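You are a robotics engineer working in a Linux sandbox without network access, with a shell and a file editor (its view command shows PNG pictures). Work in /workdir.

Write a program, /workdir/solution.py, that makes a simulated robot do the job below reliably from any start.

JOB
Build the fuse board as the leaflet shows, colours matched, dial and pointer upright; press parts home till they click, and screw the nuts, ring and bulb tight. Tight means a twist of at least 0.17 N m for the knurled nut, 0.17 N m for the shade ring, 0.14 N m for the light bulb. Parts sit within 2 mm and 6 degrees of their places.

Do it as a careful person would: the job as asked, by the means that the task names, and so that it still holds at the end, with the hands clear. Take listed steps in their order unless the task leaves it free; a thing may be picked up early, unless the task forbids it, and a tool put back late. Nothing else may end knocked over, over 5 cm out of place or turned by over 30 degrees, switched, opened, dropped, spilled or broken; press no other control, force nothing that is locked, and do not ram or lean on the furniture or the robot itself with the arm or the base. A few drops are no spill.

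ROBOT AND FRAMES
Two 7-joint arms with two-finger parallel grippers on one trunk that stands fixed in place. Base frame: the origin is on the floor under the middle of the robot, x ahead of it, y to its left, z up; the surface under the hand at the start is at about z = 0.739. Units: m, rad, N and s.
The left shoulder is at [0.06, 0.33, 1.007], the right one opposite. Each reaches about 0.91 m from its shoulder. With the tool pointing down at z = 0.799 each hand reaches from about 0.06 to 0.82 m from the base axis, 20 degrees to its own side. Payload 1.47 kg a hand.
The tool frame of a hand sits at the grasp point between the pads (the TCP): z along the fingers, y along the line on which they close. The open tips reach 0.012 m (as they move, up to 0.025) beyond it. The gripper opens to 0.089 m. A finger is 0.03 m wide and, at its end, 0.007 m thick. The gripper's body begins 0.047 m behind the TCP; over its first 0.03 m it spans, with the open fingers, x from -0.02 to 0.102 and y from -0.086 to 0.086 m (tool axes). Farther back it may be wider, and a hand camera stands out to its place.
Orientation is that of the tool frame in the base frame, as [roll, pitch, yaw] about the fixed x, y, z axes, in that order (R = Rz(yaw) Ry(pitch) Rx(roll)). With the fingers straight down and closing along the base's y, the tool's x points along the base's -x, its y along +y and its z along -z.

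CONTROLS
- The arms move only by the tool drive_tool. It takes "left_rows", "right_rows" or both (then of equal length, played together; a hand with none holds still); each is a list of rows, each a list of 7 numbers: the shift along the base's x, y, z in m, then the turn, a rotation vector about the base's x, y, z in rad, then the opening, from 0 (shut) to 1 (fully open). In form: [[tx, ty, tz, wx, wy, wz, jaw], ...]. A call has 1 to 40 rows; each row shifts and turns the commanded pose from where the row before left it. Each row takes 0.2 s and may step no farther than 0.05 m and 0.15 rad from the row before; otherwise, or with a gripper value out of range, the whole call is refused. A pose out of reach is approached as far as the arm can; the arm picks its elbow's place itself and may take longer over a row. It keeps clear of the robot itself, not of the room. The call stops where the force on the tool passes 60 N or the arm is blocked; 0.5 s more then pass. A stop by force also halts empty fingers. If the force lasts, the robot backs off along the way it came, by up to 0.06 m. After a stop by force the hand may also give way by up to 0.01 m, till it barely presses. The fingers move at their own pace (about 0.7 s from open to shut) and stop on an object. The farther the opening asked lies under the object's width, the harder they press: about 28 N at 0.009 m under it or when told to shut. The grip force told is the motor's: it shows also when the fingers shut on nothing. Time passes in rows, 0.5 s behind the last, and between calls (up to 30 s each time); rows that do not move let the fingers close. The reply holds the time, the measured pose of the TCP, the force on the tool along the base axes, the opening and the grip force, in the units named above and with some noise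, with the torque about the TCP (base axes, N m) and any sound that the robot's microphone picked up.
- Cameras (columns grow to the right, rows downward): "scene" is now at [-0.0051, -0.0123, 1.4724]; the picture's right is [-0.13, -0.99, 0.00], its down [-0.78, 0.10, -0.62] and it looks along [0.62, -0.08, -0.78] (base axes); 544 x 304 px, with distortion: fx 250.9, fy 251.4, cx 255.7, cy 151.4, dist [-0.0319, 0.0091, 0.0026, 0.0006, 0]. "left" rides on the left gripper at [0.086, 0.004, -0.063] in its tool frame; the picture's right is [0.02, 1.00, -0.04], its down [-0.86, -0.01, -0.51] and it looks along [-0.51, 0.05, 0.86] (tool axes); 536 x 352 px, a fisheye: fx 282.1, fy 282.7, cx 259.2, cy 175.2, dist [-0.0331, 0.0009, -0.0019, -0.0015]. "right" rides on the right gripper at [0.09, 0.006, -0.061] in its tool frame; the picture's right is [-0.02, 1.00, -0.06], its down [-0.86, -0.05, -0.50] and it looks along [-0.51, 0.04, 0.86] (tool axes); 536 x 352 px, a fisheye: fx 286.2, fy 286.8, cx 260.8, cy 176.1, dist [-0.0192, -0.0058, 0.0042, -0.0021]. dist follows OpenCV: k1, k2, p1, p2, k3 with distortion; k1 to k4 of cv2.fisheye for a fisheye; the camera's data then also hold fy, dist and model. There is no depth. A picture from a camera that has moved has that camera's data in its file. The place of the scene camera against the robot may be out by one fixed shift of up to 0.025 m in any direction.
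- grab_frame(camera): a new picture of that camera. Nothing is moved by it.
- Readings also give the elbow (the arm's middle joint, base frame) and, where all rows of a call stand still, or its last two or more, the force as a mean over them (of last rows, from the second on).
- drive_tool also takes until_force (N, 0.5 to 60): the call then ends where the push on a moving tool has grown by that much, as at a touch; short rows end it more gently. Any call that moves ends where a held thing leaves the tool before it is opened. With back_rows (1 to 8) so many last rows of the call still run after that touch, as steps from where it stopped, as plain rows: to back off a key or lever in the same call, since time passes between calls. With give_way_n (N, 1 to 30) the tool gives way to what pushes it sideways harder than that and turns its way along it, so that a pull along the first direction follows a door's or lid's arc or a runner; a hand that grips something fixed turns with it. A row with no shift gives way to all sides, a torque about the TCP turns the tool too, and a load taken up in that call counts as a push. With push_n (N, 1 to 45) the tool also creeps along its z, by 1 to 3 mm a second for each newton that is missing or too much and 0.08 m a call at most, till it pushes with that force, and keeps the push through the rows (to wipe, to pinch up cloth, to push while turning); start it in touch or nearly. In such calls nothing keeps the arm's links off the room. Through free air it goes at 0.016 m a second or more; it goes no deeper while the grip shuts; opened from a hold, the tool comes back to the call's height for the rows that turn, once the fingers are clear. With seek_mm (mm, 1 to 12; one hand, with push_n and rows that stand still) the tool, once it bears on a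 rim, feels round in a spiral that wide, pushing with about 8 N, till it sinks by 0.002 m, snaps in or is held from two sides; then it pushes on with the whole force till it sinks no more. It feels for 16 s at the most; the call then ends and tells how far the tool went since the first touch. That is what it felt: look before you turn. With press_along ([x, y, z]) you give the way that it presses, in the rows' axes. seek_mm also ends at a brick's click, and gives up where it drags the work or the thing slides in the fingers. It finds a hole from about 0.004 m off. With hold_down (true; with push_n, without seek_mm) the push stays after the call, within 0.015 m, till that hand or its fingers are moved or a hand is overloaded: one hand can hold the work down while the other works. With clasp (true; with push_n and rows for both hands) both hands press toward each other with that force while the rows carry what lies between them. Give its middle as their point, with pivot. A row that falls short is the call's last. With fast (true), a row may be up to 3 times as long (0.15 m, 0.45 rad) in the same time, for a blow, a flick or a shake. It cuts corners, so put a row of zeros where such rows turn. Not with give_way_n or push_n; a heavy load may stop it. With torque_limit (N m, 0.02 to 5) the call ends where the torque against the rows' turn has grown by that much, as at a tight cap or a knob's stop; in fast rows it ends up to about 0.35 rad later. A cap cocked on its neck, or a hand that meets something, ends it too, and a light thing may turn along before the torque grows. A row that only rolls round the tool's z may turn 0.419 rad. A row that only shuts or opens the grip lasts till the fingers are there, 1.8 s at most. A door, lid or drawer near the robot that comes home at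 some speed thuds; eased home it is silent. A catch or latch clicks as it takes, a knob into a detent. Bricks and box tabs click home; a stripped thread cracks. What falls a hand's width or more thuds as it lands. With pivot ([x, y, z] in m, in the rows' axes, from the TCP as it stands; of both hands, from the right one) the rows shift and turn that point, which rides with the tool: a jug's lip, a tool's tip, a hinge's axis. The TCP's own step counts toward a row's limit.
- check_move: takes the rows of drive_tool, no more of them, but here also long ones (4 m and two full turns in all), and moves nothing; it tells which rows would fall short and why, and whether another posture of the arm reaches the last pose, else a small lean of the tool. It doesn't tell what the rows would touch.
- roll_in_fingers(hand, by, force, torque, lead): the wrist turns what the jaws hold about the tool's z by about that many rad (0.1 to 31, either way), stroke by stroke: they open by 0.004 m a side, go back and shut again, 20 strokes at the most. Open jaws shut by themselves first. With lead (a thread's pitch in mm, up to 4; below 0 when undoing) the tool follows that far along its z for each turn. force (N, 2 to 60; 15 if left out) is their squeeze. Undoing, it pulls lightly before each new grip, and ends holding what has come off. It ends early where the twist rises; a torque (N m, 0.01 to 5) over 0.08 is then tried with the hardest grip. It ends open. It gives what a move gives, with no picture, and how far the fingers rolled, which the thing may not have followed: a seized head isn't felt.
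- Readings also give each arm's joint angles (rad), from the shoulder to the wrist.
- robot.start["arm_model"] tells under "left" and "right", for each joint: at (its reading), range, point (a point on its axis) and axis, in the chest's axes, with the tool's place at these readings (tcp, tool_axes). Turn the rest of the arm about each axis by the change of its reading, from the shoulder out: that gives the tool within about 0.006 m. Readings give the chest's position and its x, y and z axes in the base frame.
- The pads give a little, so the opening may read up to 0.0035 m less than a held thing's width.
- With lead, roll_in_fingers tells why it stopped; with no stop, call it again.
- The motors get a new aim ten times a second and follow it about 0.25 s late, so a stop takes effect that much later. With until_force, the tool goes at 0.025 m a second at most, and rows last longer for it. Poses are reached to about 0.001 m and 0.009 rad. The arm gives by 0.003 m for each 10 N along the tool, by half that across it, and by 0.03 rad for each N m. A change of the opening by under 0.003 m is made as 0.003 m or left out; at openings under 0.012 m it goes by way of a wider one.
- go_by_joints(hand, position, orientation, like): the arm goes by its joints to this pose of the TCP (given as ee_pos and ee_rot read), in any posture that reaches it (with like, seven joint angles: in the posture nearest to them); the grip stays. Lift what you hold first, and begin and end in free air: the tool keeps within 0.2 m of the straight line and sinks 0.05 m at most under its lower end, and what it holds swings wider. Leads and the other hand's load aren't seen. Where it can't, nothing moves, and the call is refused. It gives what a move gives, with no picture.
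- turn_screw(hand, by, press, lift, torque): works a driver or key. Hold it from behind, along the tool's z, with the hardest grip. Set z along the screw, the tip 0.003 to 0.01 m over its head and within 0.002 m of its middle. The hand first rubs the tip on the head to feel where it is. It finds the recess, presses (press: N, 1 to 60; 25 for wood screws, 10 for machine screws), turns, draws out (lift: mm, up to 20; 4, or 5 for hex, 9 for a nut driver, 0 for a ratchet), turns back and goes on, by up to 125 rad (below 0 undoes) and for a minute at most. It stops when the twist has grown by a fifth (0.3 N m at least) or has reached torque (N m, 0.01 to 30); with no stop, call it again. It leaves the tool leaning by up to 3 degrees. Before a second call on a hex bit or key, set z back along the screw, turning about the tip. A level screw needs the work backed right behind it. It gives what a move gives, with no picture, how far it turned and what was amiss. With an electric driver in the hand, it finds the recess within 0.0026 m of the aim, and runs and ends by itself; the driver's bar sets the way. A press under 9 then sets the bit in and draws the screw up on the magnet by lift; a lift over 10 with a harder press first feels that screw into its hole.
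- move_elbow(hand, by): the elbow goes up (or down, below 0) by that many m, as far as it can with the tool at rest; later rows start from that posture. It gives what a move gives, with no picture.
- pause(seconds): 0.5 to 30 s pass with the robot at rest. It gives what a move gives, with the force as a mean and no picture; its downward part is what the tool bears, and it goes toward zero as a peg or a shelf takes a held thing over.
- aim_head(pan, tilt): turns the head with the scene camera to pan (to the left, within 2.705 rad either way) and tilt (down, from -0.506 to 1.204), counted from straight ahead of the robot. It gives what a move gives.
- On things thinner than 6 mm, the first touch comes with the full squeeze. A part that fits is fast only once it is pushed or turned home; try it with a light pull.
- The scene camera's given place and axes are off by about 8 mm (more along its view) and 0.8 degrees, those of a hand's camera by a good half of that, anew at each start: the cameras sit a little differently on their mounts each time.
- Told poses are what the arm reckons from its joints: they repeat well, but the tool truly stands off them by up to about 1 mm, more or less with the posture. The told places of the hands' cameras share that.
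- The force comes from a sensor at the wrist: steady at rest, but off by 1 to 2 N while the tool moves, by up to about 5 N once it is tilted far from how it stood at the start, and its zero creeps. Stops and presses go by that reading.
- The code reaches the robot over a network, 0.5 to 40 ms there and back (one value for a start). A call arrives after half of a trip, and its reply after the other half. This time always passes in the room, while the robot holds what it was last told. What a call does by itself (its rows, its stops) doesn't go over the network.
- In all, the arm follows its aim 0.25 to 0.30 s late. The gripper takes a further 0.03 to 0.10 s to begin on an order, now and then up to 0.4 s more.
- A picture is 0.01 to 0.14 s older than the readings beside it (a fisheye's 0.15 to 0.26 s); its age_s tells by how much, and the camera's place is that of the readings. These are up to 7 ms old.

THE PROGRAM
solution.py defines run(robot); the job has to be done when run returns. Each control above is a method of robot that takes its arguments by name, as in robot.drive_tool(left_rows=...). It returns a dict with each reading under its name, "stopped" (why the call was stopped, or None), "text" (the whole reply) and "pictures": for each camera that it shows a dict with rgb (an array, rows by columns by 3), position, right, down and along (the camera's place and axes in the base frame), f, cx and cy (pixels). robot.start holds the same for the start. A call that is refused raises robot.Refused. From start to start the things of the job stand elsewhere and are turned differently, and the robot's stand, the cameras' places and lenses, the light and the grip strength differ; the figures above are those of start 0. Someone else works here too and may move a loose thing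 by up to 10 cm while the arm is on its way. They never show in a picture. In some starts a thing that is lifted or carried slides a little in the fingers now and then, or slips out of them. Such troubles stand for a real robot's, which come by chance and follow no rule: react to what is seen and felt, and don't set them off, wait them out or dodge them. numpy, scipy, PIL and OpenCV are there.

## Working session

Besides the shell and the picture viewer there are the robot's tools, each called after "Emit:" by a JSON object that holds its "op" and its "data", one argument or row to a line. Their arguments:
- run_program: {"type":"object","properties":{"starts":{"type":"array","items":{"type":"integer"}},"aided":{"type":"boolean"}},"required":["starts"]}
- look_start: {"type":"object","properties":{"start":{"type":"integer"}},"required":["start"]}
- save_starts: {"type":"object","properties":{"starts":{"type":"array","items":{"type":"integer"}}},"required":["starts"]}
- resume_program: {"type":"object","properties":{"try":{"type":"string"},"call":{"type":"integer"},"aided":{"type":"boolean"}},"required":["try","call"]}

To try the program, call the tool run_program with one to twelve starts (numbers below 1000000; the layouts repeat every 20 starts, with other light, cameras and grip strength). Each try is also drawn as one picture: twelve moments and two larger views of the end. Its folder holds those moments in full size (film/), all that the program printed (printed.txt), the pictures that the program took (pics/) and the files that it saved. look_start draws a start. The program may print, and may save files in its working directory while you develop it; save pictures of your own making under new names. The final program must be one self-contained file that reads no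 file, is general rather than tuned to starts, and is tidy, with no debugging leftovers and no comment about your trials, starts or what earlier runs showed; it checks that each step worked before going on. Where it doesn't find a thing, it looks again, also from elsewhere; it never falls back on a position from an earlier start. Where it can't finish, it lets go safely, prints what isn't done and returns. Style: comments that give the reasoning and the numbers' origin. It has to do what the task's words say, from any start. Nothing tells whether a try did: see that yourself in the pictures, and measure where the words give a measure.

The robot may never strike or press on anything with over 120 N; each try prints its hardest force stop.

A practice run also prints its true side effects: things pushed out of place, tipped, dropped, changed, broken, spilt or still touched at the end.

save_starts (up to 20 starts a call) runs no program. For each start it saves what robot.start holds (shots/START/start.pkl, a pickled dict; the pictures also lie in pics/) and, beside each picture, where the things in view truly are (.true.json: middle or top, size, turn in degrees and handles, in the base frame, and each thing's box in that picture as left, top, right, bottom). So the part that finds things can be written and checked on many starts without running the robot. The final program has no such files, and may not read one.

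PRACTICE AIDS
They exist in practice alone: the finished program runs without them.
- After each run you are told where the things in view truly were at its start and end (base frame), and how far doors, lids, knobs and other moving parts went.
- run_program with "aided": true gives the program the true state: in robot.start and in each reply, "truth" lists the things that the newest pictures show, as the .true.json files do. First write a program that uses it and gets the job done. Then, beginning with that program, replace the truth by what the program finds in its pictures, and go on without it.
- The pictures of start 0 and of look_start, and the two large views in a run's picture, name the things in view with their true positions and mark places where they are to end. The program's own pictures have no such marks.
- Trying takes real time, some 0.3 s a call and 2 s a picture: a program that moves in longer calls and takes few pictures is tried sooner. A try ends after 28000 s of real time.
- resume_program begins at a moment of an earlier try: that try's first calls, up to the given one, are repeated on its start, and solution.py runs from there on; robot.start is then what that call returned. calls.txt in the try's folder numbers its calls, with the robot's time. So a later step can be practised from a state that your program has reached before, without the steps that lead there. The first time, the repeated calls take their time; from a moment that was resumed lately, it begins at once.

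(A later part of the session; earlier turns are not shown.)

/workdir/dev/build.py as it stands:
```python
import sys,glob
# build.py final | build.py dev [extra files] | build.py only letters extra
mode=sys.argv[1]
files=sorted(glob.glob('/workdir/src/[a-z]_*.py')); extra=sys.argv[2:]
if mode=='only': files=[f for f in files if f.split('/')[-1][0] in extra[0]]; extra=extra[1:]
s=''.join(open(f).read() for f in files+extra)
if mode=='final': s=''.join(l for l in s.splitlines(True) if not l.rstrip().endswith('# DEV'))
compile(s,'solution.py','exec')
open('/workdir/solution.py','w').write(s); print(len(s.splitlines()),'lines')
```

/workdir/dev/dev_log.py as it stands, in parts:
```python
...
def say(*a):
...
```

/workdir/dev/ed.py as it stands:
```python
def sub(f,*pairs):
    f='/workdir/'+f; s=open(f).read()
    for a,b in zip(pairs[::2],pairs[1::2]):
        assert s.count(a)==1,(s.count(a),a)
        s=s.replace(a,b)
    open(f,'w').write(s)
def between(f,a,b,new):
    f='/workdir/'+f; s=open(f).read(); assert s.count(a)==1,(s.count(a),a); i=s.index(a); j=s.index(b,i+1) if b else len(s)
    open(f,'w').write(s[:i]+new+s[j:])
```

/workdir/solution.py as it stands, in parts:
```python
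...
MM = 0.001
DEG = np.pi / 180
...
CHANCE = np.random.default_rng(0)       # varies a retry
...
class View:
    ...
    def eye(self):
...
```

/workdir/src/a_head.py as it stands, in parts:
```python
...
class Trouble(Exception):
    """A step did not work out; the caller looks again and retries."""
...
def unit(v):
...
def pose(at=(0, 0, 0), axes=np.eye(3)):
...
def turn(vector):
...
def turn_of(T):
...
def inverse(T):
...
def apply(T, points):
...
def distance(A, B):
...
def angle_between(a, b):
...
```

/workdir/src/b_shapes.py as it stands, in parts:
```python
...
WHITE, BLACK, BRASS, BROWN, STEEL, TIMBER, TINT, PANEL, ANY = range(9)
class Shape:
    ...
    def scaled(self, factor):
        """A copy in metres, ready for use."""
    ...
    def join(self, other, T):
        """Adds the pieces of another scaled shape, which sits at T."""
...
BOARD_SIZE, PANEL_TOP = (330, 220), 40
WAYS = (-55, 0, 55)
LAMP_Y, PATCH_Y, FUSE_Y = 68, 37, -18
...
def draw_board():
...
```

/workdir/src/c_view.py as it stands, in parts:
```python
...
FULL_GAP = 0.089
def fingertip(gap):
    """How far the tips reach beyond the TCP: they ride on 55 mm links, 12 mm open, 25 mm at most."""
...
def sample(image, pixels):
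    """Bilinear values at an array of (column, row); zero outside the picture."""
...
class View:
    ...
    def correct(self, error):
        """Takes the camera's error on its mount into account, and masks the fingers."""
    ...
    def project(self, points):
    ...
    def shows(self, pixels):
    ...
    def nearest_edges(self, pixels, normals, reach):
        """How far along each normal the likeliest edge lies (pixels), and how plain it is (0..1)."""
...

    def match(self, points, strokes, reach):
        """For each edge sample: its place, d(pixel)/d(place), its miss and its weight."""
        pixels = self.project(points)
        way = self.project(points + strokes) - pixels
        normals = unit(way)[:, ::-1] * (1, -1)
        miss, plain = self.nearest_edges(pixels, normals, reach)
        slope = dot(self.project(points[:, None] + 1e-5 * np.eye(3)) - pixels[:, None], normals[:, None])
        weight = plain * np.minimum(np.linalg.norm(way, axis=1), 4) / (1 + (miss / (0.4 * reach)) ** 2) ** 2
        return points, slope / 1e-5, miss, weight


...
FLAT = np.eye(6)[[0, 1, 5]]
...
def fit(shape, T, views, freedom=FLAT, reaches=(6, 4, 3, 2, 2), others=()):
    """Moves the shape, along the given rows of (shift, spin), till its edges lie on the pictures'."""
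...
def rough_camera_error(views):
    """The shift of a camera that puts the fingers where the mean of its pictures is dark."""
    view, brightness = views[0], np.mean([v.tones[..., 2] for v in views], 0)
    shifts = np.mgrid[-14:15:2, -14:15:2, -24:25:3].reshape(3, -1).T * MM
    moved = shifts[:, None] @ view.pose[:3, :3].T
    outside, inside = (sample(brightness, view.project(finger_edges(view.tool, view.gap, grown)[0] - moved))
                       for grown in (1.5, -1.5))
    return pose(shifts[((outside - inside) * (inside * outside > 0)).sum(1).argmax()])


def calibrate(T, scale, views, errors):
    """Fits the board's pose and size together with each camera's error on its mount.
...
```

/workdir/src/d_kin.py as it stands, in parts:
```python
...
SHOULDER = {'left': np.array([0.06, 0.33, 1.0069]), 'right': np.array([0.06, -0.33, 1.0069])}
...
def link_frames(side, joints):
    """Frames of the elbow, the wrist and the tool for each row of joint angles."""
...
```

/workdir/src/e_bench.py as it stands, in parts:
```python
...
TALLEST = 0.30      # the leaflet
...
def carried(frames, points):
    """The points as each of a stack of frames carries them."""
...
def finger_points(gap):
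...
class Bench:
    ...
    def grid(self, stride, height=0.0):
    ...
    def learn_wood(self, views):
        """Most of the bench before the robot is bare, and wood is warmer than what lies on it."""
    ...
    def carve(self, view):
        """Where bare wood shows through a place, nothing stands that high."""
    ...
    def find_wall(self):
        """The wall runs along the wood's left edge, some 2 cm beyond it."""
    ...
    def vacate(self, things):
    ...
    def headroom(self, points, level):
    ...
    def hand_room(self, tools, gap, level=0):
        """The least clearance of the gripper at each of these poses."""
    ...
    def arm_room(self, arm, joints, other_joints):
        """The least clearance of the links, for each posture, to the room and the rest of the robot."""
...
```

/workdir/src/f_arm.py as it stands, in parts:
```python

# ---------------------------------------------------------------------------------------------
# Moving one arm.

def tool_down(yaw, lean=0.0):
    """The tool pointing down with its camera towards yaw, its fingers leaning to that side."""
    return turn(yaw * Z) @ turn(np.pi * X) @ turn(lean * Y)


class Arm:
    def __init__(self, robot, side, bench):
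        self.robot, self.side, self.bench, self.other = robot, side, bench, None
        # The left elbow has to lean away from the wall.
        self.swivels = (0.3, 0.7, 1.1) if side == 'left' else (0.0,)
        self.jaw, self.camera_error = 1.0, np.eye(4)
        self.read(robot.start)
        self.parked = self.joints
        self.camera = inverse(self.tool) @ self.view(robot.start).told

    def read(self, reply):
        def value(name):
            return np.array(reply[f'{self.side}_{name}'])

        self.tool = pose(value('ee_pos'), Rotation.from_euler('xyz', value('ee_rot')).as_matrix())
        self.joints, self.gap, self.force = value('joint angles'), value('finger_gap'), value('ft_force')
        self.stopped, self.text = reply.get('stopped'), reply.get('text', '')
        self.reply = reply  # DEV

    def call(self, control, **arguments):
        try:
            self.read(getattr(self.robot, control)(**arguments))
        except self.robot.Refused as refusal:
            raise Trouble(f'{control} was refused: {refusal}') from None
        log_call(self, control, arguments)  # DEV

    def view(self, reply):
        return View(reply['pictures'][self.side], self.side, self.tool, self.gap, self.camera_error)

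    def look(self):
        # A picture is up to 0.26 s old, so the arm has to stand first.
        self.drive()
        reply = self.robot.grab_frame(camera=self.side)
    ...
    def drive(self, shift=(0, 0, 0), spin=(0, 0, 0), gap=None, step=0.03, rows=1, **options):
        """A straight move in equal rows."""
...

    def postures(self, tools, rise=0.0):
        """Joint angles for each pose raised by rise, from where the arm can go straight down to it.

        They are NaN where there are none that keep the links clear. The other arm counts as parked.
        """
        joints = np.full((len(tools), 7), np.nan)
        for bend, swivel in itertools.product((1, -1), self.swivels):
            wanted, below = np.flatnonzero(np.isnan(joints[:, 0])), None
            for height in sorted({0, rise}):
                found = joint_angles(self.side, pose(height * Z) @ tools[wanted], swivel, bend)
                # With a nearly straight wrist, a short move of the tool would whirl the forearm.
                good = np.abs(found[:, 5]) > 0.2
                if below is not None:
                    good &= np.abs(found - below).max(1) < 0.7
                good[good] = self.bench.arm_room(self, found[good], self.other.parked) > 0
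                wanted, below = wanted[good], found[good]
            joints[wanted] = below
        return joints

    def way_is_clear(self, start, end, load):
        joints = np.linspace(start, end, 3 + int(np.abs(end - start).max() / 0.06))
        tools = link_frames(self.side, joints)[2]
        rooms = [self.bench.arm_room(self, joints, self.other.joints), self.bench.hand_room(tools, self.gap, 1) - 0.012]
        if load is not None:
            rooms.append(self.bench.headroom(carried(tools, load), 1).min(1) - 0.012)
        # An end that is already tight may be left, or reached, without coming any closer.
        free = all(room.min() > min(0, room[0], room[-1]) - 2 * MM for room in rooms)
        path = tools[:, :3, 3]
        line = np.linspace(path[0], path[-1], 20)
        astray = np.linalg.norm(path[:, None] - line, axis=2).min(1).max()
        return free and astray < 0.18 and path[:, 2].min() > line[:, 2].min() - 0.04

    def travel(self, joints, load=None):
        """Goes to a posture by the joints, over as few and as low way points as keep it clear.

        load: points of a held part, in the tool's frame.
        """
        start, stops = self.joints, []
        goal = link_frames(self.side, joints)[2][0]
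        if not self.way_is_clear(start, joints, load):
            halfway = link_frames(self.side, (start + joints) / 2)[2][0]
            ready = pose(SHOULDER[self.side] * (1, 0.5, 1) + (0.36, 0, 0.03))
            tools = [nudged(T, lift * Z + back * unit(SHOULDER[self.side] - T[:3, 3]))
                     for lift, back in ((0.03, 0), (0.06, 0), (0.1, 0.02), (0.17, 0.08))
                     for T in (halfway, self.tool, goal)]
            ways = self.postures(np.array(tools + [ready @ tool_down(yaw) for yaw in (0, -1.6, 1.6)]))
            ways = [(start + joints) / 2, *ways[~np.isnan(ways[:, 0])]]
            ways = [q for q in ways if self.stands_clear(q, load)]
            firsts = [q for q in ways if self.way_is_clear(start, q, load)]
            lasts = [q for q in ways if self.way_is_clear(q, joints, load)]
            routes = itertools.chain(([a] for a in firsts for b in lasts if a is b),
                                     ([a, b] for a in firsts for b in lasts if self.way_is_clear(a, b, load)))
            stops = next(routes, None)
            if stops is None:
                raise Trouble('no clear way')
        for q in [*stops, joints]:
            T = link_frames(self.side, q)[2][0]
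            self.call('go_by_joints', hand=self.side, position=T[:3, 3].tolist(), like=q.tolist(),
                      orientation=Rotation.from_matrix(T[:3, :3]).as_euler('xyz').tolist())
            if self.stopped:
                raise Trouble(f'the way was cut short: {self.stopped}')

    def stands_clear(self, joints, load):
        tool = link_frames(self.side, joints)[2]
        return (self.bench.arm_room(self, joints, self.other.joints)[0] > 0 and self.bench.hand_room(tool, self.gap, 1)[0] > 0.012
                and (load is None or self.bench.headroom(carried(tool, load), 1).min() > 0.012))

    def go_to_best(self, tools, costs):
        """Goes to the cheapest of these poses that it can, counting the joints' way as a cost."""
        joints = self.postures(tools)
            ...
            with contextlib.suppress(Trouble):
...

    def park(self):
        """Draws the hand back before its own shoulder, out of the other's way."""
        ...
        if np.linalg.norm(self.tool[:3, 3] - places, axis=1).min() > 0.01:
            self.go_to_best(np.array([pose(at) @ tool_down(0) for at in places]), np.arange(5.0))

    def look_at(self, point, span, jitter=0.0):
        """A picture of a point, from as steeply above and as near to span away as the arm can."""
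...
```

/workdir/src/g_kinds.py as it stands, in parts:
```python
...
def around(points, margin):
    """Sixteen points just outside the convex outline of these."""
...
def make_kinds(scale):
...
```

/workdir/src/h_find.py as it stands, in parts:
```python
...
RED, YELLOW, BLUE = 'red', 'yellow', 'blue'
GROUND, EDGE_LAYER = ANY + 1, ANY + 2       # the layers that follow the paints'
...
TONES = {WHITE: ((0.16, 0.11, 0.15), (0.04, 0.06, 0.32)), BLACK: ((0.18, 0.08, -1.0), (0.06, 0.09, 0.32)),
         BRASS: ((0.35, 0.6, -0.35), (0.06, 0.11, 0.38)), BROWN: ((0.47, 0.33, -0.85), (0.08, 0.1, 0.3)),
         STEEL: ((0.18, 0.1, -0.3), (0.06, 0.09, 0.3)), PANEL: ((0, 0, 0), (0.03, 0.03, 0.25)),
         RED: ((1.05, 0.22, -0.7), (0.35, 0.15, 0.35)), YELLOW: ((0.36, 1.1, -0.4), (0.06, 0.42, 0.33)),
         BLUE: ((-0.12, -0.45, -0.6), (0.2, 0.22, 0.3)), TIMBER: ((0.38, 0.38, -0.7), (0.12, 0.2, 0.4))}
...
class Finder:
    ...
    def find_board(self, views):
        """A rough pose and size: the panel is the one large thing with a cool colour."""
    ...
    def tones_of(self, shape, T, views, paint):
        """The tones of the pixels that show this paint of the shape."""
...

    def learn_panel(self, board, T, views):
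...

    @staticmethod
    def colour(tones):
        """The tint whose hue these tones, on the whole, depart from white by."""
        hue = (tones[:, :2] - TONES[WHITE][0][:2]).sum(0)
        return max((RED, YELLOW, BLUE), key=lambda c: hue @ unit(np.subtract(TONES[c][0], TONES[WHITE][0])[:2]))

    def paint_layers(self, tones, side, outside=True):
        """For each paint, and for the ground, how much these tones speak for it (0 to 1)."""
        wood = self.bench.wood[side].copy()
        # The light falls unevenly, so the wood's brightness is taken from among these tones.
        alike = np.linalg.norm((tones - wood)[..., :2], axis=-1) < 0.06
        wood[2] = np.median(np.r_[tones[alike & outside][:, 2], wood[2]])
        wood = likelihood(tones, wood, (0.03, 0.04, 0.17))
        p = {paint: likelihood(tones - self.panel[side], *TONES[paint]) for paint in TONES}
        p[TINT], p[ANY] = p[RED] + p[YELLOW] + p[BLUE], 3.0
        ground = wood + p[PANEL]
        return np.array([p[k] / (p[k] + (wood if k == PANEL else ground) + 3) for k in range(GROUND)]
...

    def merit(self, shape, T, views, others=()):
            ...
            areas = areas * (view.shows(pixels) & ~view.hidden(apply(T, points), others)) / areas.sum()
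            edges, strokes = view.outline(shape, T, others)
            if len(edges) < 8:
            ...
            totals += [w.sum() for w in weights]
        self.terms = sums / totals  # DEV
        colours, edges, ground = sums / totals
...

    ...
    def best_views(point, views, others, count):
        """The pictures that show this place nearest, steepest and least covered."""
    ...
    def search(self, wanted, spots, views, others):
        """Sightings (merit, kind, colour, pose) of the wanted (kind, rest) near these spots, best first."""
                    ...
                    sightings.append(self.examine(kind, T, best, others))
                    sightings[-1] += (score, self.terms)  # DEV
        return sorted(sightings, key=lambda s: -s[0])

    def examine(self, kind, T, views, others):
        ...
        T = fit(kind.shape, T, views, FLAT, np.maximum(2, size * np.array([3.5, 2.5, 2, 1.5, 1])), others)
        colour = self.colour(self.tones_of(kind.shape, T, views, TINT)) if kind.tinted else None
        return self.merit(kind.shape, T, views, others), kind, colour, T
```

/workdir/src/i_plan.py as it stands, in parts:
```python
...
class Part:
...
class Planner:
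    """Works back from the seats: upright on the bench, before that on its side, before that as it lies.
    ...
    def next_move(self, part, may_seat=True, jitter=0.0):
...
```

```bash
cd /workdir/dev && python3 - <<'E'
from ed import *
f='src/f_arm.py'
sub(f,'''    def postures(self''','''    def reach(self, goal, **options):
        """Moves to a pose, and takes out the millimetre by which a move falls short."""
        for _ in range(3):
            self.move(goal, **options)
            if self.stopped or distance(self.tool, goal) < 0.3 * MM:
                break
        if self.stopped or distance(self.tool, goal) > 3 * MM:
            raise Trouble(f'the pose was not reached: {self.stopped}')

    def feel_to(self, goal, slowly=0.008):
        """Goes down to a pose, the last stretch slowly; a touch ends it. Tells the way left."""
        for short, step in ((slowly, 0.005), (0, 0.002)):
            if self.tool[2, 3] > goal[2, 3] + short + 0.3 * MM:
                self.move(raised(goal, short), step=step, until_force=TOUCH)
                if self.stopped:
                    break
        return self.tool[2, 3] - goal[2, 3]

    def rise_to(self, height):
        self.drive(max(0, height - self.tool[2, 3]) * Z, step=0.02)

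    def press(self, force, deepest, till_click=True):
        """From a touch, builds up a downward force. Tells the commanded way and whether it clicked.

        The arm gives by 0.5 mm for each newton, and outwards by half of that. So each step aims
        towards the shoulder, and yields to the side force, which would else shove the board away.
        """
        zero, way = self.force, np.zeros(3)
        inward = unit((SHOULDER[self.side] - self.tool[:3, 3]) * (1, 1, 0))
        while (load := self.force - zero)[2] < force - 1 and self.tool[2, 3] > deepest and way[2] > -0.06:
            down = min(6, 0.5 * (force - load[2]) + 0.5) * MM
            shift = down * (0.45 * inward - Z) + 0.5 * MM * load * (1, 1, 0)
            self.drive(shift, step=0.003)
            way += shift
            if self.stopped or (till_click and 'snap' in self.text):
                break
        return way, 'snap' in self.text

    def postures(self''',
'''def tool_down(''','''TOUCH = 4       # N; the force reads up to 2 N off while the tool moves


def raised(T, height):
    return pose(height * Z) @ T


def tool_down(''',
"pose(height * Z) @ tools[wanted]","raised(tools[wanted], height)",
'''        rooms = [self.bench.arm_room(self, joints, self.other.joints), self.bench.hand_room(tools, self.gap, 1) - 0.012]
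        if load is not None:
            rooms.append(self.bench.headroom(carried(tools, load), 1).min(1) - 0.012)
''','',
"for room in rooms)","for room in self.rooms(joints, load))",
'''    def way_is_clear(''','''    def rooms(self, joints, load):
        """What the links, the gripper and the load have to spare on their way, for each posture."""
        tools, bench = link_frames(self.side, joints)[2], self.bench
        points = carried(tools, np.vstack([finger_points(self.gap)[:20], *load]))
        return (bench.arm_room(self, joints, self.other.joints), bench.hand_room(tools, self.gap, 1) - 0.012,
                bench.headroom(points, 1).min(1) - 0.012,
                points[..., 2].min(1) - bench.top - 0.06)       # a part may have been moved unseen

    def way_is_clear(''',
"def travel(self, joints, load=None):","def travel(self, joints, load=()):",
"if self.stands_clear(q, load)]","if np.min(self.rooms(q, load)) > 0]",
'''np.arange(5.0))
''','''np.arange(5.0))
        self.parked = self.joints
''')
between(f,'    def stands_clear','    def go_to_best','')
sub('src/h_find.py',"""                    sightings[-1] += (score, self.terms)  # DEV
""","")
open('/workdir/src/j_scene.py','w').write('''

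# ---------------------------------------------------------------------------------------------
# What lies where.

def footprint(shape, T):
    return cv2.convexHull((apply(T, shape.outer)[:, :2] / MM).astype('f4'))


def overlap(a, b):
    return cv2.intersectConvexConvex(a, b)[0] / min(cv2.contourArea(a), cv2.contourArea(b))


class Seat:
    def __init__(self, step, place, scale):
        self.step, self.colour = step, None
        self.pose = pose(np.array([*place, PANEL_TOP + step.home]) * scale * MM)


class Scene:
    """The board with what is built on it, its open seats, and the loose parts."""

    def __init__(self, robot):
        self.bench = Bench()
        self.finder = Finder(self.bench)
        self.arms = left, right = [Arm(robot, side, self.bench) for side in SHOULDER]
        left.other, right.other = right, left
        self.parts, self.doubts, self.built = [], [], None

    def things(self, but=None):
        board = [(self.built, self.board)] if self.built else []
        return board + [(part.kind.shape, part.pose) for part in self.parts if part is not but]

    def furnish(self, taken=None):
        self.bench.furnish(self.things(taken), [(taken.kind.shape, taken.pose)] if taken else [])

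    def survey(self, jitter=0.0):
        """Pictures of the whole bench, each arm taking its own half."""
        views = []
        for arm, ys in zip(self.arms, ((0.5, 0.29, 0.08), (-0.47, -0.27, -0.07))):
            arm.other.park()
            for x, y in [(0.4, y) for y in ys] + [(0.72, y) for y in ys[::-1]]:
                point = np.r_[(x, y) + jitter * CHANCE.uniform(-0.2, 0.2, 2), self.bench.top]
                if point @ self.bench.wall[0] < self.bench.wall[1] - 0.03:
                    with contextlib.suppress(Trouble):
                        views.append(arm.look_at(point, 0.32, jitter))
                        self.bench.carve(views[-1])
                        self.bench.find_wall()
                        self.furnish()
        arm.park()
        return views

    def explore(self, start):
        bench, views = self.bench, [arm.view(start) for arm in self.arms]

        def chart():
            bench.clear[:] = TALLEST
            bench.learn_wood(views)
            for view in views:
                bench.carve(view)
            bench.find_wall()
            self.furnish()

        chart()
        for jitter in (0, 0.3, 0.5):
            views += self.survey(jitter)
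            errors = {side: rough_camera_error([v for v in views if v.side == side]) for side in SHOULDER}
            for view in views:
                view.correct(errors[view.side])
            with contextlib.suppress(Trouble):
                self.board, self.scale = calibrate(*self.finder.find_board(views), views, errors)
                shape = draw_board().scaled(self.scale)
                say('board', self.board[:3, 3], self.scale, [round(v.agreement(shape, self.board), 2) for v in views])  # DEV
                if max(view.agreement(shape, self.board) for view in views) > 0.5:
                    break
        else:
            raise Trouble('the board was not found')
        self.built, self.home, bench.top = shape, self.board, self.board[2, 3]
        for arm in self.arms:
            arm.camera_error = errors[arm.side]
        chart()
        self.finder.learn_panel(self.built, self.board, views)
        self.kinds = make_kinds(self.scale)
        self.seats = [Seat(step, place, self.scale) for step in STEPS for place in step.places]
        colours = self.finder.patch_colours(self.board, self.scale, views)
        for name in (LAMP, BASE, CARRIER):
            for seat, colour in zip(self.open_seats(name), colours):
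                seat.colour = colour
        say('colours', colours)  # DEV
        self.take_stock(views)

    def open_seats(self, name):
        return [seat for seat in self.seats if seat.step.name == name]

    def loose(self, name):
        return [part for part in self.parts if part.kind.name == name]

    def beyond_board(self, points):
        """How far outside the board's outline the points lie."""
        local = np.abs(apply(inverse(self.board), points)[..., :2])
        return (local - np.multiply(BOARD_SIZE, self.scale * MM / 2)).max(-1)

    def take_stock(self, views, name=None, near=None):
        """Searches the pictures for the parts that are missing.

        With a name, only for that kind: it may have fallen, so also tipped over and on the board.
        """
        bench = self.bench
        missing = {kind: len(self.open_seats(kind.name)) + (kind.name == STAND) - len(self.loose(kind.name))
                   for kind in self.kinds.values()}
        wanted = [(kind, rest) for kind in missing if missing[kind] > 0
                  for rest in (range(len(kind.rests)) if kind.name == name else [kind.lies])]
        spots = bench.grid(16)[cv2.blur((bench.maps[0] == 0).astype('f4'), (41, 41))[::16, ::16] > 0.05]
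        spots = spots[self.beyond_board(spots) > -0.02]
        if name:
            panel = bench.grid(16, PANEL_TOP * self.scale * MM)
            spots = np.vstack([spots, panel[self.beyond_board(panel) < 0.02]])
        spots = spots[np.min([np.linalg.norm((spots - at)[:, :2], axis=1) for at in SHOULDER.values()], 0) < 0.93]
        if near is not None:
            spots = spots[np.linalg.norm((spots - near)[:, :2], axis=1) < 0.25]
        found = []
        for merit, kind, colour, T in self.finder.search(wanted, spots, views, self.things()):
            part = Part(kind, colour, T, apply(T, kind.shape.outer)[:, 2].min())
            doubts = sum(k is kind and np.linalg.norm(spot - part.spot) < 0.02 for k, spot in self.doubts)
            found.append((merit * 0.8 ** doubts, part))
        for merit, part in sorted(found, key=lambda f: -f[0]):
            on_panel = part.ground > bench.top + 0.01
            if on_panel == (self.beyond_board(part.spot) < 0) and missing[part.kind] > 0 and merit > 0.3:
                outline = footprint(part.kind.shape, part.pose)
                if all(overlap(outline, footprint(*thing)) < 0.15 for thing in self.things()[int(on_panel):]):
                    missing[part.kind] -= 1
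                    self.parts.append(part)
                    say('found', part.kind.name, part.colour, part.spot, '%.2f tilt %.0f' % (merit, angle_between(part.pose[:3, 2], Z) / DEG))  # DEV
        self.furnish()

    def overlook(self, point, span, jitter=0.0):
        """A picture of a point by the nearer arm, or else by the other."""
        for arm in sorted(self.arms, key=lambda arm: np.linalg.norm(SHOULDER[arm.side] - point)):
            with contextlib.suppress(Trouble):
                arm.other.park()
                view = arm.look_at(point, span, jitter)
                self.bench.carve(view)
                return view
        raise Trouble('no view of that place')

    def look_for(self, name, near=None):
        """Looks for a missing part: from two sides where it was last, then over the whole bench."""
        known, views = len(self.loose(name)), []
        if near is not None:
            with contextlib.suppress(Trouble):
                views += [self.overlook(near, 0.26, 0.05)]
                views += [self.overlook(near, 0.26, 1.0)]
            self.take_stock(views, name, near)
        if len(self.loose(name)) == known:
            self.take_stock(self.survey(0.3), name)

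    def confirm(self, part, view):
        """Takes a part's pose from a close look; tells whether it is there at all."""
        kind, others = part.kind, self.things(part)
        expected = self.finder.examine(kind, part.pose, [view], others)
        terms = self.finder.terms  # DEV
        rivals = self.finder.search([(kind, rest) for rest in range(len(kind.rests))], [part.spot], [view], others)
        merit, _, colour, T = rivals[0] if rivals and rivals[0][0] > expected[0] + 0.05 else expected
        say('confirm', kind.name, colour, '%.2f' % expected[0], terms.round(2), 'rivals', [('%.2f' % r[0], int(angle_between(r[3][:3, 2], Z) / DEG)) for r in rivals[:3]], 'moved', ((T - part.pose)[:2, 3] / MM).round(1), check(view, kind, T))  # DEV
        if merit < 0.4:
            return False
        part.colour, part.pose = colour, T
        return True

    def forget(self, part):
        if part in self.parts:
            self.parts.remove(part)
        self.furnish()

    def follow_board(self, view, in_hand=()):
        """Takes the board's pose from a close look; tells whether it is about where it was."""
        others = [*in_hand, *self.things()[1:]]
        T = fit(self.built, self.board, [view], FLAT, (9, 6, 4, 3, 2, 2), others)
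        say('board moved', ((T - self.board)[:2, 3] / MM).round(1), (turn_of(T @ inverse(self.board))[2] / DEG).round(2), 'agree %.2f' % view.agreement(self.built, T, others))  # DEV
        if view.agreement(self.built, T, others) < 0.35:
            return False
        self.board = T
        return True

    def find_board_again(self):
        views = [self.overlook(self.board[:3, 3], 0.38, jitter) for jitter in (0.0, 0.5)]
        rough = self.finder.find_board(views)[0]
        rough = max((rough, rough @ turn(np.pi * Z)), key=lambda T: T[:3, 0] @ self.board[:3, 0])
        self.bench.vacate(self.things()[:1])
        fits = [fit(self.built, T, views, FLAT, (12, 12, 9, 9, 6, 6, 4, 3, 2)) for T in (self.board, rough)]
        self.board = max(fits, key=lambda T: views[0].agreement(self.built, T))
        self.furnish()
''')
sub('src/c_view.py','''    def match(self''','''    def agreement(self, shape, T, others=()):
        """The share of the shape's visible edges that lie on edges of the picture."""
        points, strokes = self.outline(shape, T, others)
        pixels = self.project(points)
        ways = self.project(points + strokes) - pixels
        miss, plain = self.nearest_edges(pixels, unit(ways)[:, ::-1] * (1, -1), 2.5)
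        lengths = np.linalg.norm(ways, axis=1)
        allowed = 1 + 0.5 * MM * self.focal[0] / np.linalg.norm(points - self.eye, axis=1)
        return lengths @ (plain * np.exp(-(miss / allowed) ** 2)) / max(lengths.sum(), 20)

    def match(self''',
"""    view, brightness = views[0], np.mean([v.tones[..., 2] for v in views], 0)
""","""    view, brightness = views[0], np.mean([v.tones[..., 2] for v in views], 0)
    view.correct(np.eye(4))
""")
f='src/h_find.py'
between(f,"            edges, strokes = view.outline","        self.terms","""            edges = view.project(view.outline(shape, T, others)[0])
            if len(edges) < 8:
                continue
            ring = around(edges, 2 + 2.5 * MM * view.focal[0] / np.linalg.norm(view.eye - T[:3, 3]))
            layers = self.paint_layers(sample(view.tones, np.vstack([pixels, ring])), view.side,
                                       np.arange(-len(pixels), 16) >= 0)
            sums += (areas @ layers[paints, np.arange(len(paints))], areas.sum() * view.agreement(shape, T, others),
                     view.shows(ring) @ layers[GROUND, -16:])
            totals += areas.sum(), areas.sum(), view.shows(ring).sum()
""")
between(f,"    @staticmethod\n    def colour","    def paint_layers",'''    @staticmethod
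    def tints(tones):
        """How far these tones, on the whole, depart from white towards each tint."""
        hue = unit((tones[:, :2] - TONES[WHITE][0][:2]).sum(0))
        return {c: hue @ unit(np.subtract(TONES[c][0], TONES[WHITE][0])[:2]) for c in (RED, YELLOW, BLUE)}

    def patch_colours(self, board, scale, views):
        """The colours of the three ways, from left to right; the board bears the leaflet's marks."""
        tints = []
        for x in WAYS:
            points = apply(board, np.array([(x + dx, PATCH_Y, PANEL_TOP) for dx in (-8, 0, 8)]) * scale * MM)
            tints.append(self.tints(np.vstack([sample(v.tones, v.project(points)) - self.panel[v.side]
                                               for v in self.best_views(points[1], views, (), 3)])))
        return max(itertools.permutations(tints[0]), key=lambda order: sum(t[c] for t, c in zip(tints, order)))

''')
sub(f,"""        colour = self.colour(self.tones_of(kind.shape, T, views, TINT)) if kind.tinted else None
""","""        tints = self.tints(self.tones_of(kind.shape, T, views, TINT))
        colour = max(tints, key=tints.get) if kind.tinted else None
""")
open('/workdir/src/k_job.py','w').write('''

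# ---------------------------------------------------------------------------------------------
# The job.

FIRM = 46       # N; push fits take up to 42
TIGHT = {NUT: 0.22, RING: 0.22, BULB: 0.18}     # N m; a quarter over what the job asks


class Job:
    def __init__(self, scene):
        self.scene, self.bench, self.mm = scene, scene.bench, scene.scale * MM
        self.setbacks = 0

    def build(self):
        for step in STEPS:
            self.setbacks = 0
            for _ in range(20 * len(step.places)):
                if self.scene.open_seats(step.name) and self.setbacks < 12:
                    try:
                        self.advance(step)
                    except Trouble as trouble:
                        print(f'{step.name}: {trouble}; trying again')
                        self.setbacks += 1
                        self.free_hands()
            if self.scene.open_seats(step.name):
                raise Trouble(f'the {step.name} could not be fitted')

    def advance(self, step):
        """Moves one part of this step: to its seat, or to where it is better placed for that."""
        scene = self.scene
        if not scene.loose(step.name):
            scene.look_for(step.name)
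        if not scene.loose(step.name):
            raise Trouble('it is nowhere to be seen')
        part = scene.loose(step.name)[0]
        say('=====', step.name, part.colour)  # DEV
        move, seat = self.approach(part, step)
        held, seen = self.take(part, move)
        try:
            move.arm.rise_to(move.pick[2, 3] + RISE)
            if seat:
                self.insert(part, move, held, seen, seat)
            else:
                self.set_down(part, move, held, seen, move.drop)
        except Trouble:
            if self.holds(move):
                self.set_down(part, move, held, seen, move.pick)
            else:
                self.recover(part, move.arm.tool[:3, 3])
            raise
        if seat:
            self.fasten(part, move.arm, seat)
            self.setbacks = 0

    def plan(self, part, step):
        scene = self.scene
        scene.furnish(part)
        seats = [seat for seat in scene.open_seats(step.name) if seat.colour == part.colour]
        poses = [scene.board @ seat.pose for seat in seats or scene.open_seats(step.name)]
        planner = Planner(scene.arms, self.bench, part.kind, step, poses, step.floor * self.mm, scene.board[:3, 3])
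        move = planner.next_move(part, bool(seats), 0.2 * self.setbacks)
        return move, None if move.seat is None else seats[move.seat]

    def approach(self, part, step):
        """Brings a hand over the part, and plans the move by what its camera sees from there."""
        looked = None
        for _ in range(5):
            move, seat = self.plan(part, step)
            arm, hover = move.arm, raised(move.pick, RISE)
            say('plan %.2f' % move.cost, arm.side, 'lean %.0f>%.0f' % tuple(angle_between(T[:3, 2], -Z) / DEG * np.sign(T[2, 0] + 1e-6) for T in (move.pick, move.drop)), 'w%.1f o%.1f' % (move.width / MM, move.opening / MM), move.seat, move.drop[:3, 3])  # DEV
            joints = arm.postures(move.pick[None], RISE)[0]
            if arm is looked and distance(arm.tool, hover) < 0.03 and np.abs(joints - arm.joints).max() < 0.6:
                arm.move(hover, gap=move.opening)
                return move, seat
            arm.other.park()
            arm.drive(gap=FULL_GAP) if arm.jaw < 1 else None
            arm.travel(joints)
            if not self.scene.confirm(part, arm.look()):
                self.scene.doubts.append((part.kind, part.spot))
                self.recover(part, part.spot)
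                raise Trouble('it was not where it had been')
            looked = arm
        raise Trouble('no grip suits it')

    def recover(self, part, near):
        self.scene.forget(part)
        self.free_hands()
        self.scene.look_for(part.kind.name, np.r_[near[:2], self.bench.top])

    def free_hands(self):
        """Lifts and opens the hands; what one still holds is first lowered till it rests."""
        for arm in self.scene.arms:
            if arm.jaw == 0 and arm.gap > 5 * MM:
                arm.feel_to(raised(arm.tool, max(self.bench.top - arm.tool[2, 3], -0.19)))
                arm.drive(gap=arm.gap + SLACK / 2)
            if arm.tool[2, 3] < self.bench.top + 0.15:
                arm.rise_to(min(arm.tool[2, 3] + RISE, self.bench.top + 0.17))
            if arm.jaw < 1:
                arm.drive(gap=FULL_GAP)

    @staticmethod
    def holds(move):
        return move.arm.jaw == 0 and move.arm.gap > 5 * MM

    def in_hand(self, part, view, held):
        """The held part's pose in the tool's frame as it looks; it can slide and turn between the pads."""
        x, y, z = view.tool[:3, :3].T
        freedom = np.array([np.r_[x, 0, 0, 0], np.r_[y, 0, 0, 0], np.r_[z, 0, 0, 0], np.r_[0, 0, 0, y]])
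        fits = [fit(part.kind.shape, view.tool @ held, [view], freedom, reaches)
                for reaches in ((3, 3, 2, 2), (16, 12, 9, 6, 4, 3, 2))]
        agreements = [view.agreement(part.kind.shape, T) for T in fits]
        say('in hand', np.round(agreements, 2), *[((inverse(view.tool) @ T - held) @ np.r_[part.kind.shape.middle, 1] / MM)[:3].round(1) for T in fits], [(turn_of(inverse(view.tool) @ T @ inverse(held))[1] / DEG).round(1).item() for T in fits], check(view, part.kind, view.tool @ held))  # DEV
        return inverse(view.tool) @ fits[int(agreements[1] > agreements[0] + 0.05)]

    def take(self, part, move):
        """Grips the part. Tells its pose in the hand, and the pose that it seems to have there."""
        arm = move.arm
        if arm.feel_to(move.pick, 0.02) > 3 * MM:
            raise Trouble('the fingers met something')
        if arm.stopped:
            arm.drive(1.5 * MM * Z)
        off = apply(inverse(arm.tool), move.pick[:3, 3]) * (1, 0, 1)
        arm.drive(gap=0)
        if not -3.5 * MM < arm.gap - move.width < 3.5 * MM:
            arm.drive(gap=move.opening)
            raise Trouble('the grip missed')
        self.bench.vacate([(part.kind.shape, part.pose)])
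        held = pose(off) @ move.held
        return held, self.in_hand(part, arm.look(), held)

    def carry(self, part, move, held, seen, drop):
        """Carries the part over its goal. Gives the picture there and its pose in the hand by then."""
        arm, shape = move.arm, part.kind.shape
        joints = arm.postures(drop[None], RISE)[0]
        if self.holds(move) and np.isfinite(joints[0]):
            arm.travel(joints, apply(held, shape.outer[::3]))
        if not self.holds(move):
            raise Trouble('it slipped out of the fingers')
        view = arm.look()
        now = self.in_hand(part, view, seen)
        drift = np.linalg.norm(view.project(apply(arm.tool @ now, shape.outer))
                               - view.project(apply(arm.tool @ seen, shape.outer)), axis=1).mean()
        say('drift px %.1f' % drift)  # DEV
        return view, now @ inverse(seen) @ held if drift > 2.5 else held

    def set_down(self, part, move, held, seen, drop):
        arm, goal = move.arm, drop @ move.held
        held = self.carry(part, move, held, seen, drop)[1]
        drop = raised(drop, (apply(goal, part.kind.shape.outer)[:, 2].min()
                             - apply(drop @ held, part.kind.shape.outer)[:, 2].min()))
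        left = arm.feel_to(raised(drop, -4 * MM), 0.01)
        say('set down at %.1f' % (left / MM - 4))  # DEV
        arm.drive(gap=move.width + SLACK)
        arm.rise_to(drop[2, 3] + RISE)
        part.pose, part.ground = goal, apply(goal, part.kind.shape.outer)[:, 2].min()

    def insert(self, part, move, held, seen, seat):
        arm, scene, entry = move.arm, self.scene, seat.step.entry * self.mm
        view, held = self.carry(part, move, held, seen, move.drop)
        place = inverse(scene.board) @ move.drop @ move.held
        if not scene.follow_board(view, [(part.kind.shape, arm.tool @ held)]):
            raise Trouble('the board has been moved')
        drop = scene.board @ place @ inverse(held)
        arm.reach(raised(drop, max(entry + 0.006, 0.03)))
        left = arm.feel_to(drop, entry + 0.004)
        say('insert left %.1f of %.1f' % (left / MM, entry / MM))  # DEV
        if left > entry - 2 * MM:
            self.seek(arm)
            left = arm.feel_to(drop, entry)
            say('after seek left %.1f of %.1f' % (left / MM, entry / MM))  # DEV
        if left > entry - 2 * MM:
            arm.rise_to(drop[2, 3] + RISE)
            raise Trouble('it did not go in')
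        part.pose, part.ground = raised(scene.board @ place, left), (scene.board @ place)[2, 3] + seat.step.floor * self.mm
        if seat.step.finish == PRESS or part.kind.name == BULB:
            arm.drive(gap=move.width + SLACK / 2)
            arm.rise_to(drop[2, 3] + RISE)

    def seek(self, arm):
        arm.drive(push_n=8, seek_mm=3, press_along=[0, 0, -1])

    def fasten(self, part, arm, seat):
        scene, step = self.scene, seat.step
        if step.finish == PRESS:
            self.press_home(part, arm, seat)
        else:
            self.screw_home(part, arm, seat)
        scene.built.join(part.kind.shape, seat.pose)
        scene.seats.remove(seat)
        scene.forget(part)
        arm.drive(gap=FULL_GAP)
        view = arm.look()
        scene.follow_board(view)
        say('fastened', step.name, '%.2f' % view.agreement(part.kind.shape, scene.board @ seat.pose, scene.things()), check(view, part.kind, scene.board @ seat.pose))  # DEV

    def press_home(self, part, arm, seat):
        gap, above = seat.step.measure * self.mm, arm.tool[2, 3]
        top = apply(self.scene.board @ seat.pose, part.kind.height * Z)
        # A leaning finger touches with the lower corner of its end.
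        corner = -0.014 * np.sign(arm.tool[2, 0]) if abs(arm.tool[2, 0]) > 0.05 else 0
        home = pose(top, arm.tool[:3, :3]) @ pose((-corner, 0, -fingertip(gap)))
        arm.move(raised(home, above - home[2, 3]), gap=gap)
        left = arm.feel_to(raised(home, -3 * MM), part.pose[2, 3] + part.kind.height - top[2] + 0.007) - 3 * MM
        way, clicked = arm.press(FIRM, home[2, 3] - 6 * MM)
        say('PRESS', part.kind.name, 'touch %.1f' % (left / MM), 'end %.1f' % ((arm.tool - home)[2, 3] / MM), clicked, arm.force)  # DEV
        arm.drive(-way)
        arm.rise_to(above)

    def screw_home(self, part, arm, seat):
        name = part.kind.name
        if name == BULB:
            pinch = part.kind.pinches[0]
            tools = part.pose @ pose((51 - 9) * self.mm * Z + fingertip(pinch.width) * Z) @ SPINS @ turn(np.pi * X)
            joints = arm.postures(tools, 0.05)
            best = np.nanargmin(np.abs(joints[:, 6]))
            arm.drive(gap=FULL_GAP)
            self.scene.furnish()
            arm.travel(joints[best])
            view = arm.look()
            say('bulb', check(view, part.kind, part.pose))  # DEV
            arm.drive(gap=pinch.width + 2 * SLACK)
            arm.feel_to(tools[best])
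        start = arm.tool[2, 3]
        for _ in range(3):
            arm.call('roll_in_fingers', hand=arm.side, by=31, force=15, torque=TIGHT[name], lead=seat.step.measure)
            if arm.reply['fingers rolled'] < 30:
                break
        say('SCREW', name, 'from %.1f went %.1f' % ((part.pose - self.scene.board @ seat.pose)[2, 3] / MM, (start - arm.tool[2, 3]) / MM))  # DEV
        arm.jaw = arm.gap / FULL_GAP
        arm.rise_to(start + 0.06)


def run(robot):
    scene, job = Scene(robot), None
    try:
        scene.explore(robot.start)
        job = Job(scene)
        job.build()
    except Trouble as trouble:
        print(f'Stopped: {trouble}.')
    for arm in scene.arms:
        with contextlib.suppress(Trouble):
            arm.park()
    undone = [seat.step.name for seat in scene.seats] if job else [step.name for step in STEPS]
    print('Not done: ' + ', '.join(undone) if undone else 'The fuse board is built.')
''')
open('/workdir/dev/dev_log.py','a').write('''    TRUTH[:] = arm.truth
TRUTH = []
def check(view, kind, T):
    p = apply(T, kind.shape.middle)
    c = [t for t in TRUTH if kind.name in t['name']]
    if not c: return ''
    t = min(c, key=lambda t: np.linalg.norm(p - t['centre']))
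    d = (t['centre'] - p)
    return 'TRUE-est(tool) %s tilt %s yaw %s/%.0f' % ((d @ view.tool[:3, :3] / MM).round(1), t['tilt'], t['yaw'], np.arctan2(T[1, 0], T[0, 0]) / DEG)
_run = run
def run(robot):
    import traceback
    try: _run(robot)
    except Exception: print(traceback.format_exc())
    print('\\n' * 2500)
''')
E
cd .. && grep -n "rolled" runs/007_*/printed.txt | head -3 | cut -c1-600; python3 dev/build.py dev dev/dev_log.py
```

```text
runs/007_start33/printed.txt:56: 110.2 r roll [0.5538 0.0705 0.8287] F [ 0.  -0.2 -0.5] T [0.02 0.   0.  ] gap 0.0352 0.1 | None ['fingers rolled: 6.283', 'strokes: 4']
runs/007_start33/printed.txt:57: 158.2 r roll [0.5533 0.0715 0.8261] F [ 0.2 -0.1 -0.2] T [0.02 0.04 0.01] gap 0.0352 0.1 | None ['fingers rolled: 12.566', 'strokes: 6']
runs/007_start33/printed.txt:58: 218.4 r roll [0.553  0.0717 0.8225] F [0.4 0.2 0. ] T [-0.03  0.07  0.01] gap 0.0352 0.1 | None ['fingers rolled: 18.5', 'strokes: 7']
1915 lines
```

Emit:
{"op": "run_program", "data": {
  "starts": [13,9],
  "aided": true
}}

```text
start 13: the program ran to its end; ended at 1209 s after 798 calls; force stops 0; side effects: none; picture: runs/010_start13/film.png
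truly, at the start (base frame, m): fuse board middle [0.443, 0.147, 0.768], turned -1.0 degrees; neutral block middle [0.554, -0.061, 0.744], turned 19.0 degrees; brass link middle [0.694, 0.08, 0.741], turned -87.0 degrees; blue-marked fuse base middle [0.714, 0.575, 0.749], turned 103.0 degrees; blue-marked fuse carrier middle [0.387, 0.38, 0.748], turned -154.0 degrees; pilot lamp middle [0.677, 0.459, 0.749], turned -8.0 degrees; red-marked fuse base middle [0.668, -0.1, 0.749], turned 6.0 degrees; red-marked fuse carrier middle [0.695, 0.165, 0.748], turned -92.0 degrees; pilot lamp middle [0.645, 0.22, 0.749], turned -11.0 degrees; yellow-marked fuse base middle [0.54, 0.364, 0.749], turned 12.0 degrees; yellow-marked fuse carrier middle [0.728, 0.283, 0.748], turned 77.0 degrees; pilot lamp middle [0.501, 0.535, 0.749], turned 122.0 degrees; voltmeter middle [0.672, -0.328, 0.751], turned 140.0 degrees; selector knob middle [0.589, 0.415, 0.746], turned 5.0 degrees; cable bush middle [0.435, -0.29, 0.745], turned 29.0 degrees; cable bush middle [0.433, -0.149, 0.745], turned -72.0 degrees
truly, at the end (base frame, m): fuse board middle [0.438, 0.149, 0.768], turned -1.0 degrees; neutral block middle [0.553, 0.106, 0.782], turned -1.0 degrees; brass link middle [0.553, 0.106, 0.796], turned -1.0 degrees; blue-marked fuse base middle [0.386, 0.133, 0.787], turned 179.0 degrees; blue-marked fuse carrier middle [0.385, 0.133, 0.806], turned 179.0 degrees; pilot lamp middle [0.387, 0.215, 0.772], turned -29.0 degrees; red-marked fuse base middle [0.438, 0.132, 0.787], turned -1.0 degrees; red-marked fuse carrier middle [0.438, 0.132, 0.805], turned -1.0 degrees; pilot lamp middle [0.439, 0.214, 0.772], turned 129.0 degrees; yellow-marked fuse base middle [0.491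, 0.132, 0.787], turned -1.0 degrees; yellow-marked fuse carrier middle [0.491, 0.13, 0.811], turned 179.0 degrees; pilot lamp middle [0.492, 0.214, 0.772], turned 80.0 degrees; voltmeter middle [0.326, 0.204, 0.77], turned -1.0 degrees; selector knob middle [0.325, 0.114, 0.784], turned -1.0 degrees; cable bush middle [0.41, 0.068, 0.772], turned 12.0 degrees; cable bush middle [0.464, 0.067, 0.772], turned -99.0 degrees

start 9: the program ran to its end; ended at 1028 s after 734 calls; force stops 0; side effects: none; picture: runs/010_start9/film.png
truly, at the start (base frame, m): fuse board middle [0.61, 0.04, 0.777], turned -93.0 degrees; neutral block middle [0.412, -0.321, 0.75], turned 94.0 degrees; brass link middle [0.337, -0.179, 0.747], turned -33.0 degrees; blue-marked fuse base middle [0.662, 0.3, 0.755], turned 161.0 degrees; blue-marked fuse carrier middle [0.429, 0.261, 0.754], turned -21.0 degrees; pilot lamp middle [0.579, 0.519, 0.755], turned -46.0 degrees; yellow-marked fuse base middle [0.52, 0.29, 0.755], turned -32.0 degrees; yellow-marked fuse carrier middle [0.858, -0.371, 0.754], turned 69.0 degrees; pilot lamp middle [0.722, 0.261, 0.755], turned -12.0 degrees; red-marked fuse base middle [0.511, 0.464, 0.755], turned -9.0 degrees; red-marked fuse carrier middle [0.393, 0.08, 0.754], turned 86.0 degrees; pilot lamp middle [0.697, 0.449, 0.755], turned -142.0 degrees; voltmeter middle [0.625, -0.224, 0.758], turned -101.0 degrees; selector knob middle [0.645, -0.425, 0.752], turned -174.0 degrees; cable bush middle [0.39, -0.03, 0.752], turned -1.0 degrees; cable bush middle [0.746, -0.17, 0.752], turned 139.0 degrees
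truly, at the end (base frame, m): fuse board middle [0.607, 0.041, 0.777], turned -93.0 degrees; neutral block middle [0.412, -0.321, 0.75], turned 94.0 degrees; brass link middle [0.337, -0.179, 0.747], turned -33.0 degrees; blue-marked fuse base middle [0.592, 0.1, 0.798], turned 86.0 degrees; blue-marked fuse carrier middle [0.319, 0.09, 0.754], turned -59.0 degrees; pilot lamp middle [0.683, 0.095, 0.782], turned -150.0 degrees; yellow-marked fuse base middle [0.588, 0.042, 0.798], turned -93.0 degrees; yellow-marked fuse carrier middle [0.315, -0.04, 0.754], turned 59.0 degrees; pilot lamp middle [0.679, 0.036, 0.782], turned -67.0 degrees; red-marked fuse base middle [0.585, -0.017, 0.798], turned 87.0 degrees; red-marked fuse carrier middle [0.443, 0.105, 0.754], turned 86.0 degrees; pilot lamp middle [0.676, -0.022, 0.782], turned 143.0 degrees; voltmeter middle [0.673, 0.162, 0.779], turned -94.0 degrees; selector knob middle [0.573, 0.168, 0.795], turned -94.0 degrees; cable bush middle [0.515, 0.016, 0.782], turned -21.0 degrees; cable bush middle [0.518, 0.076, 0.782], turned 159.0 degrees
```

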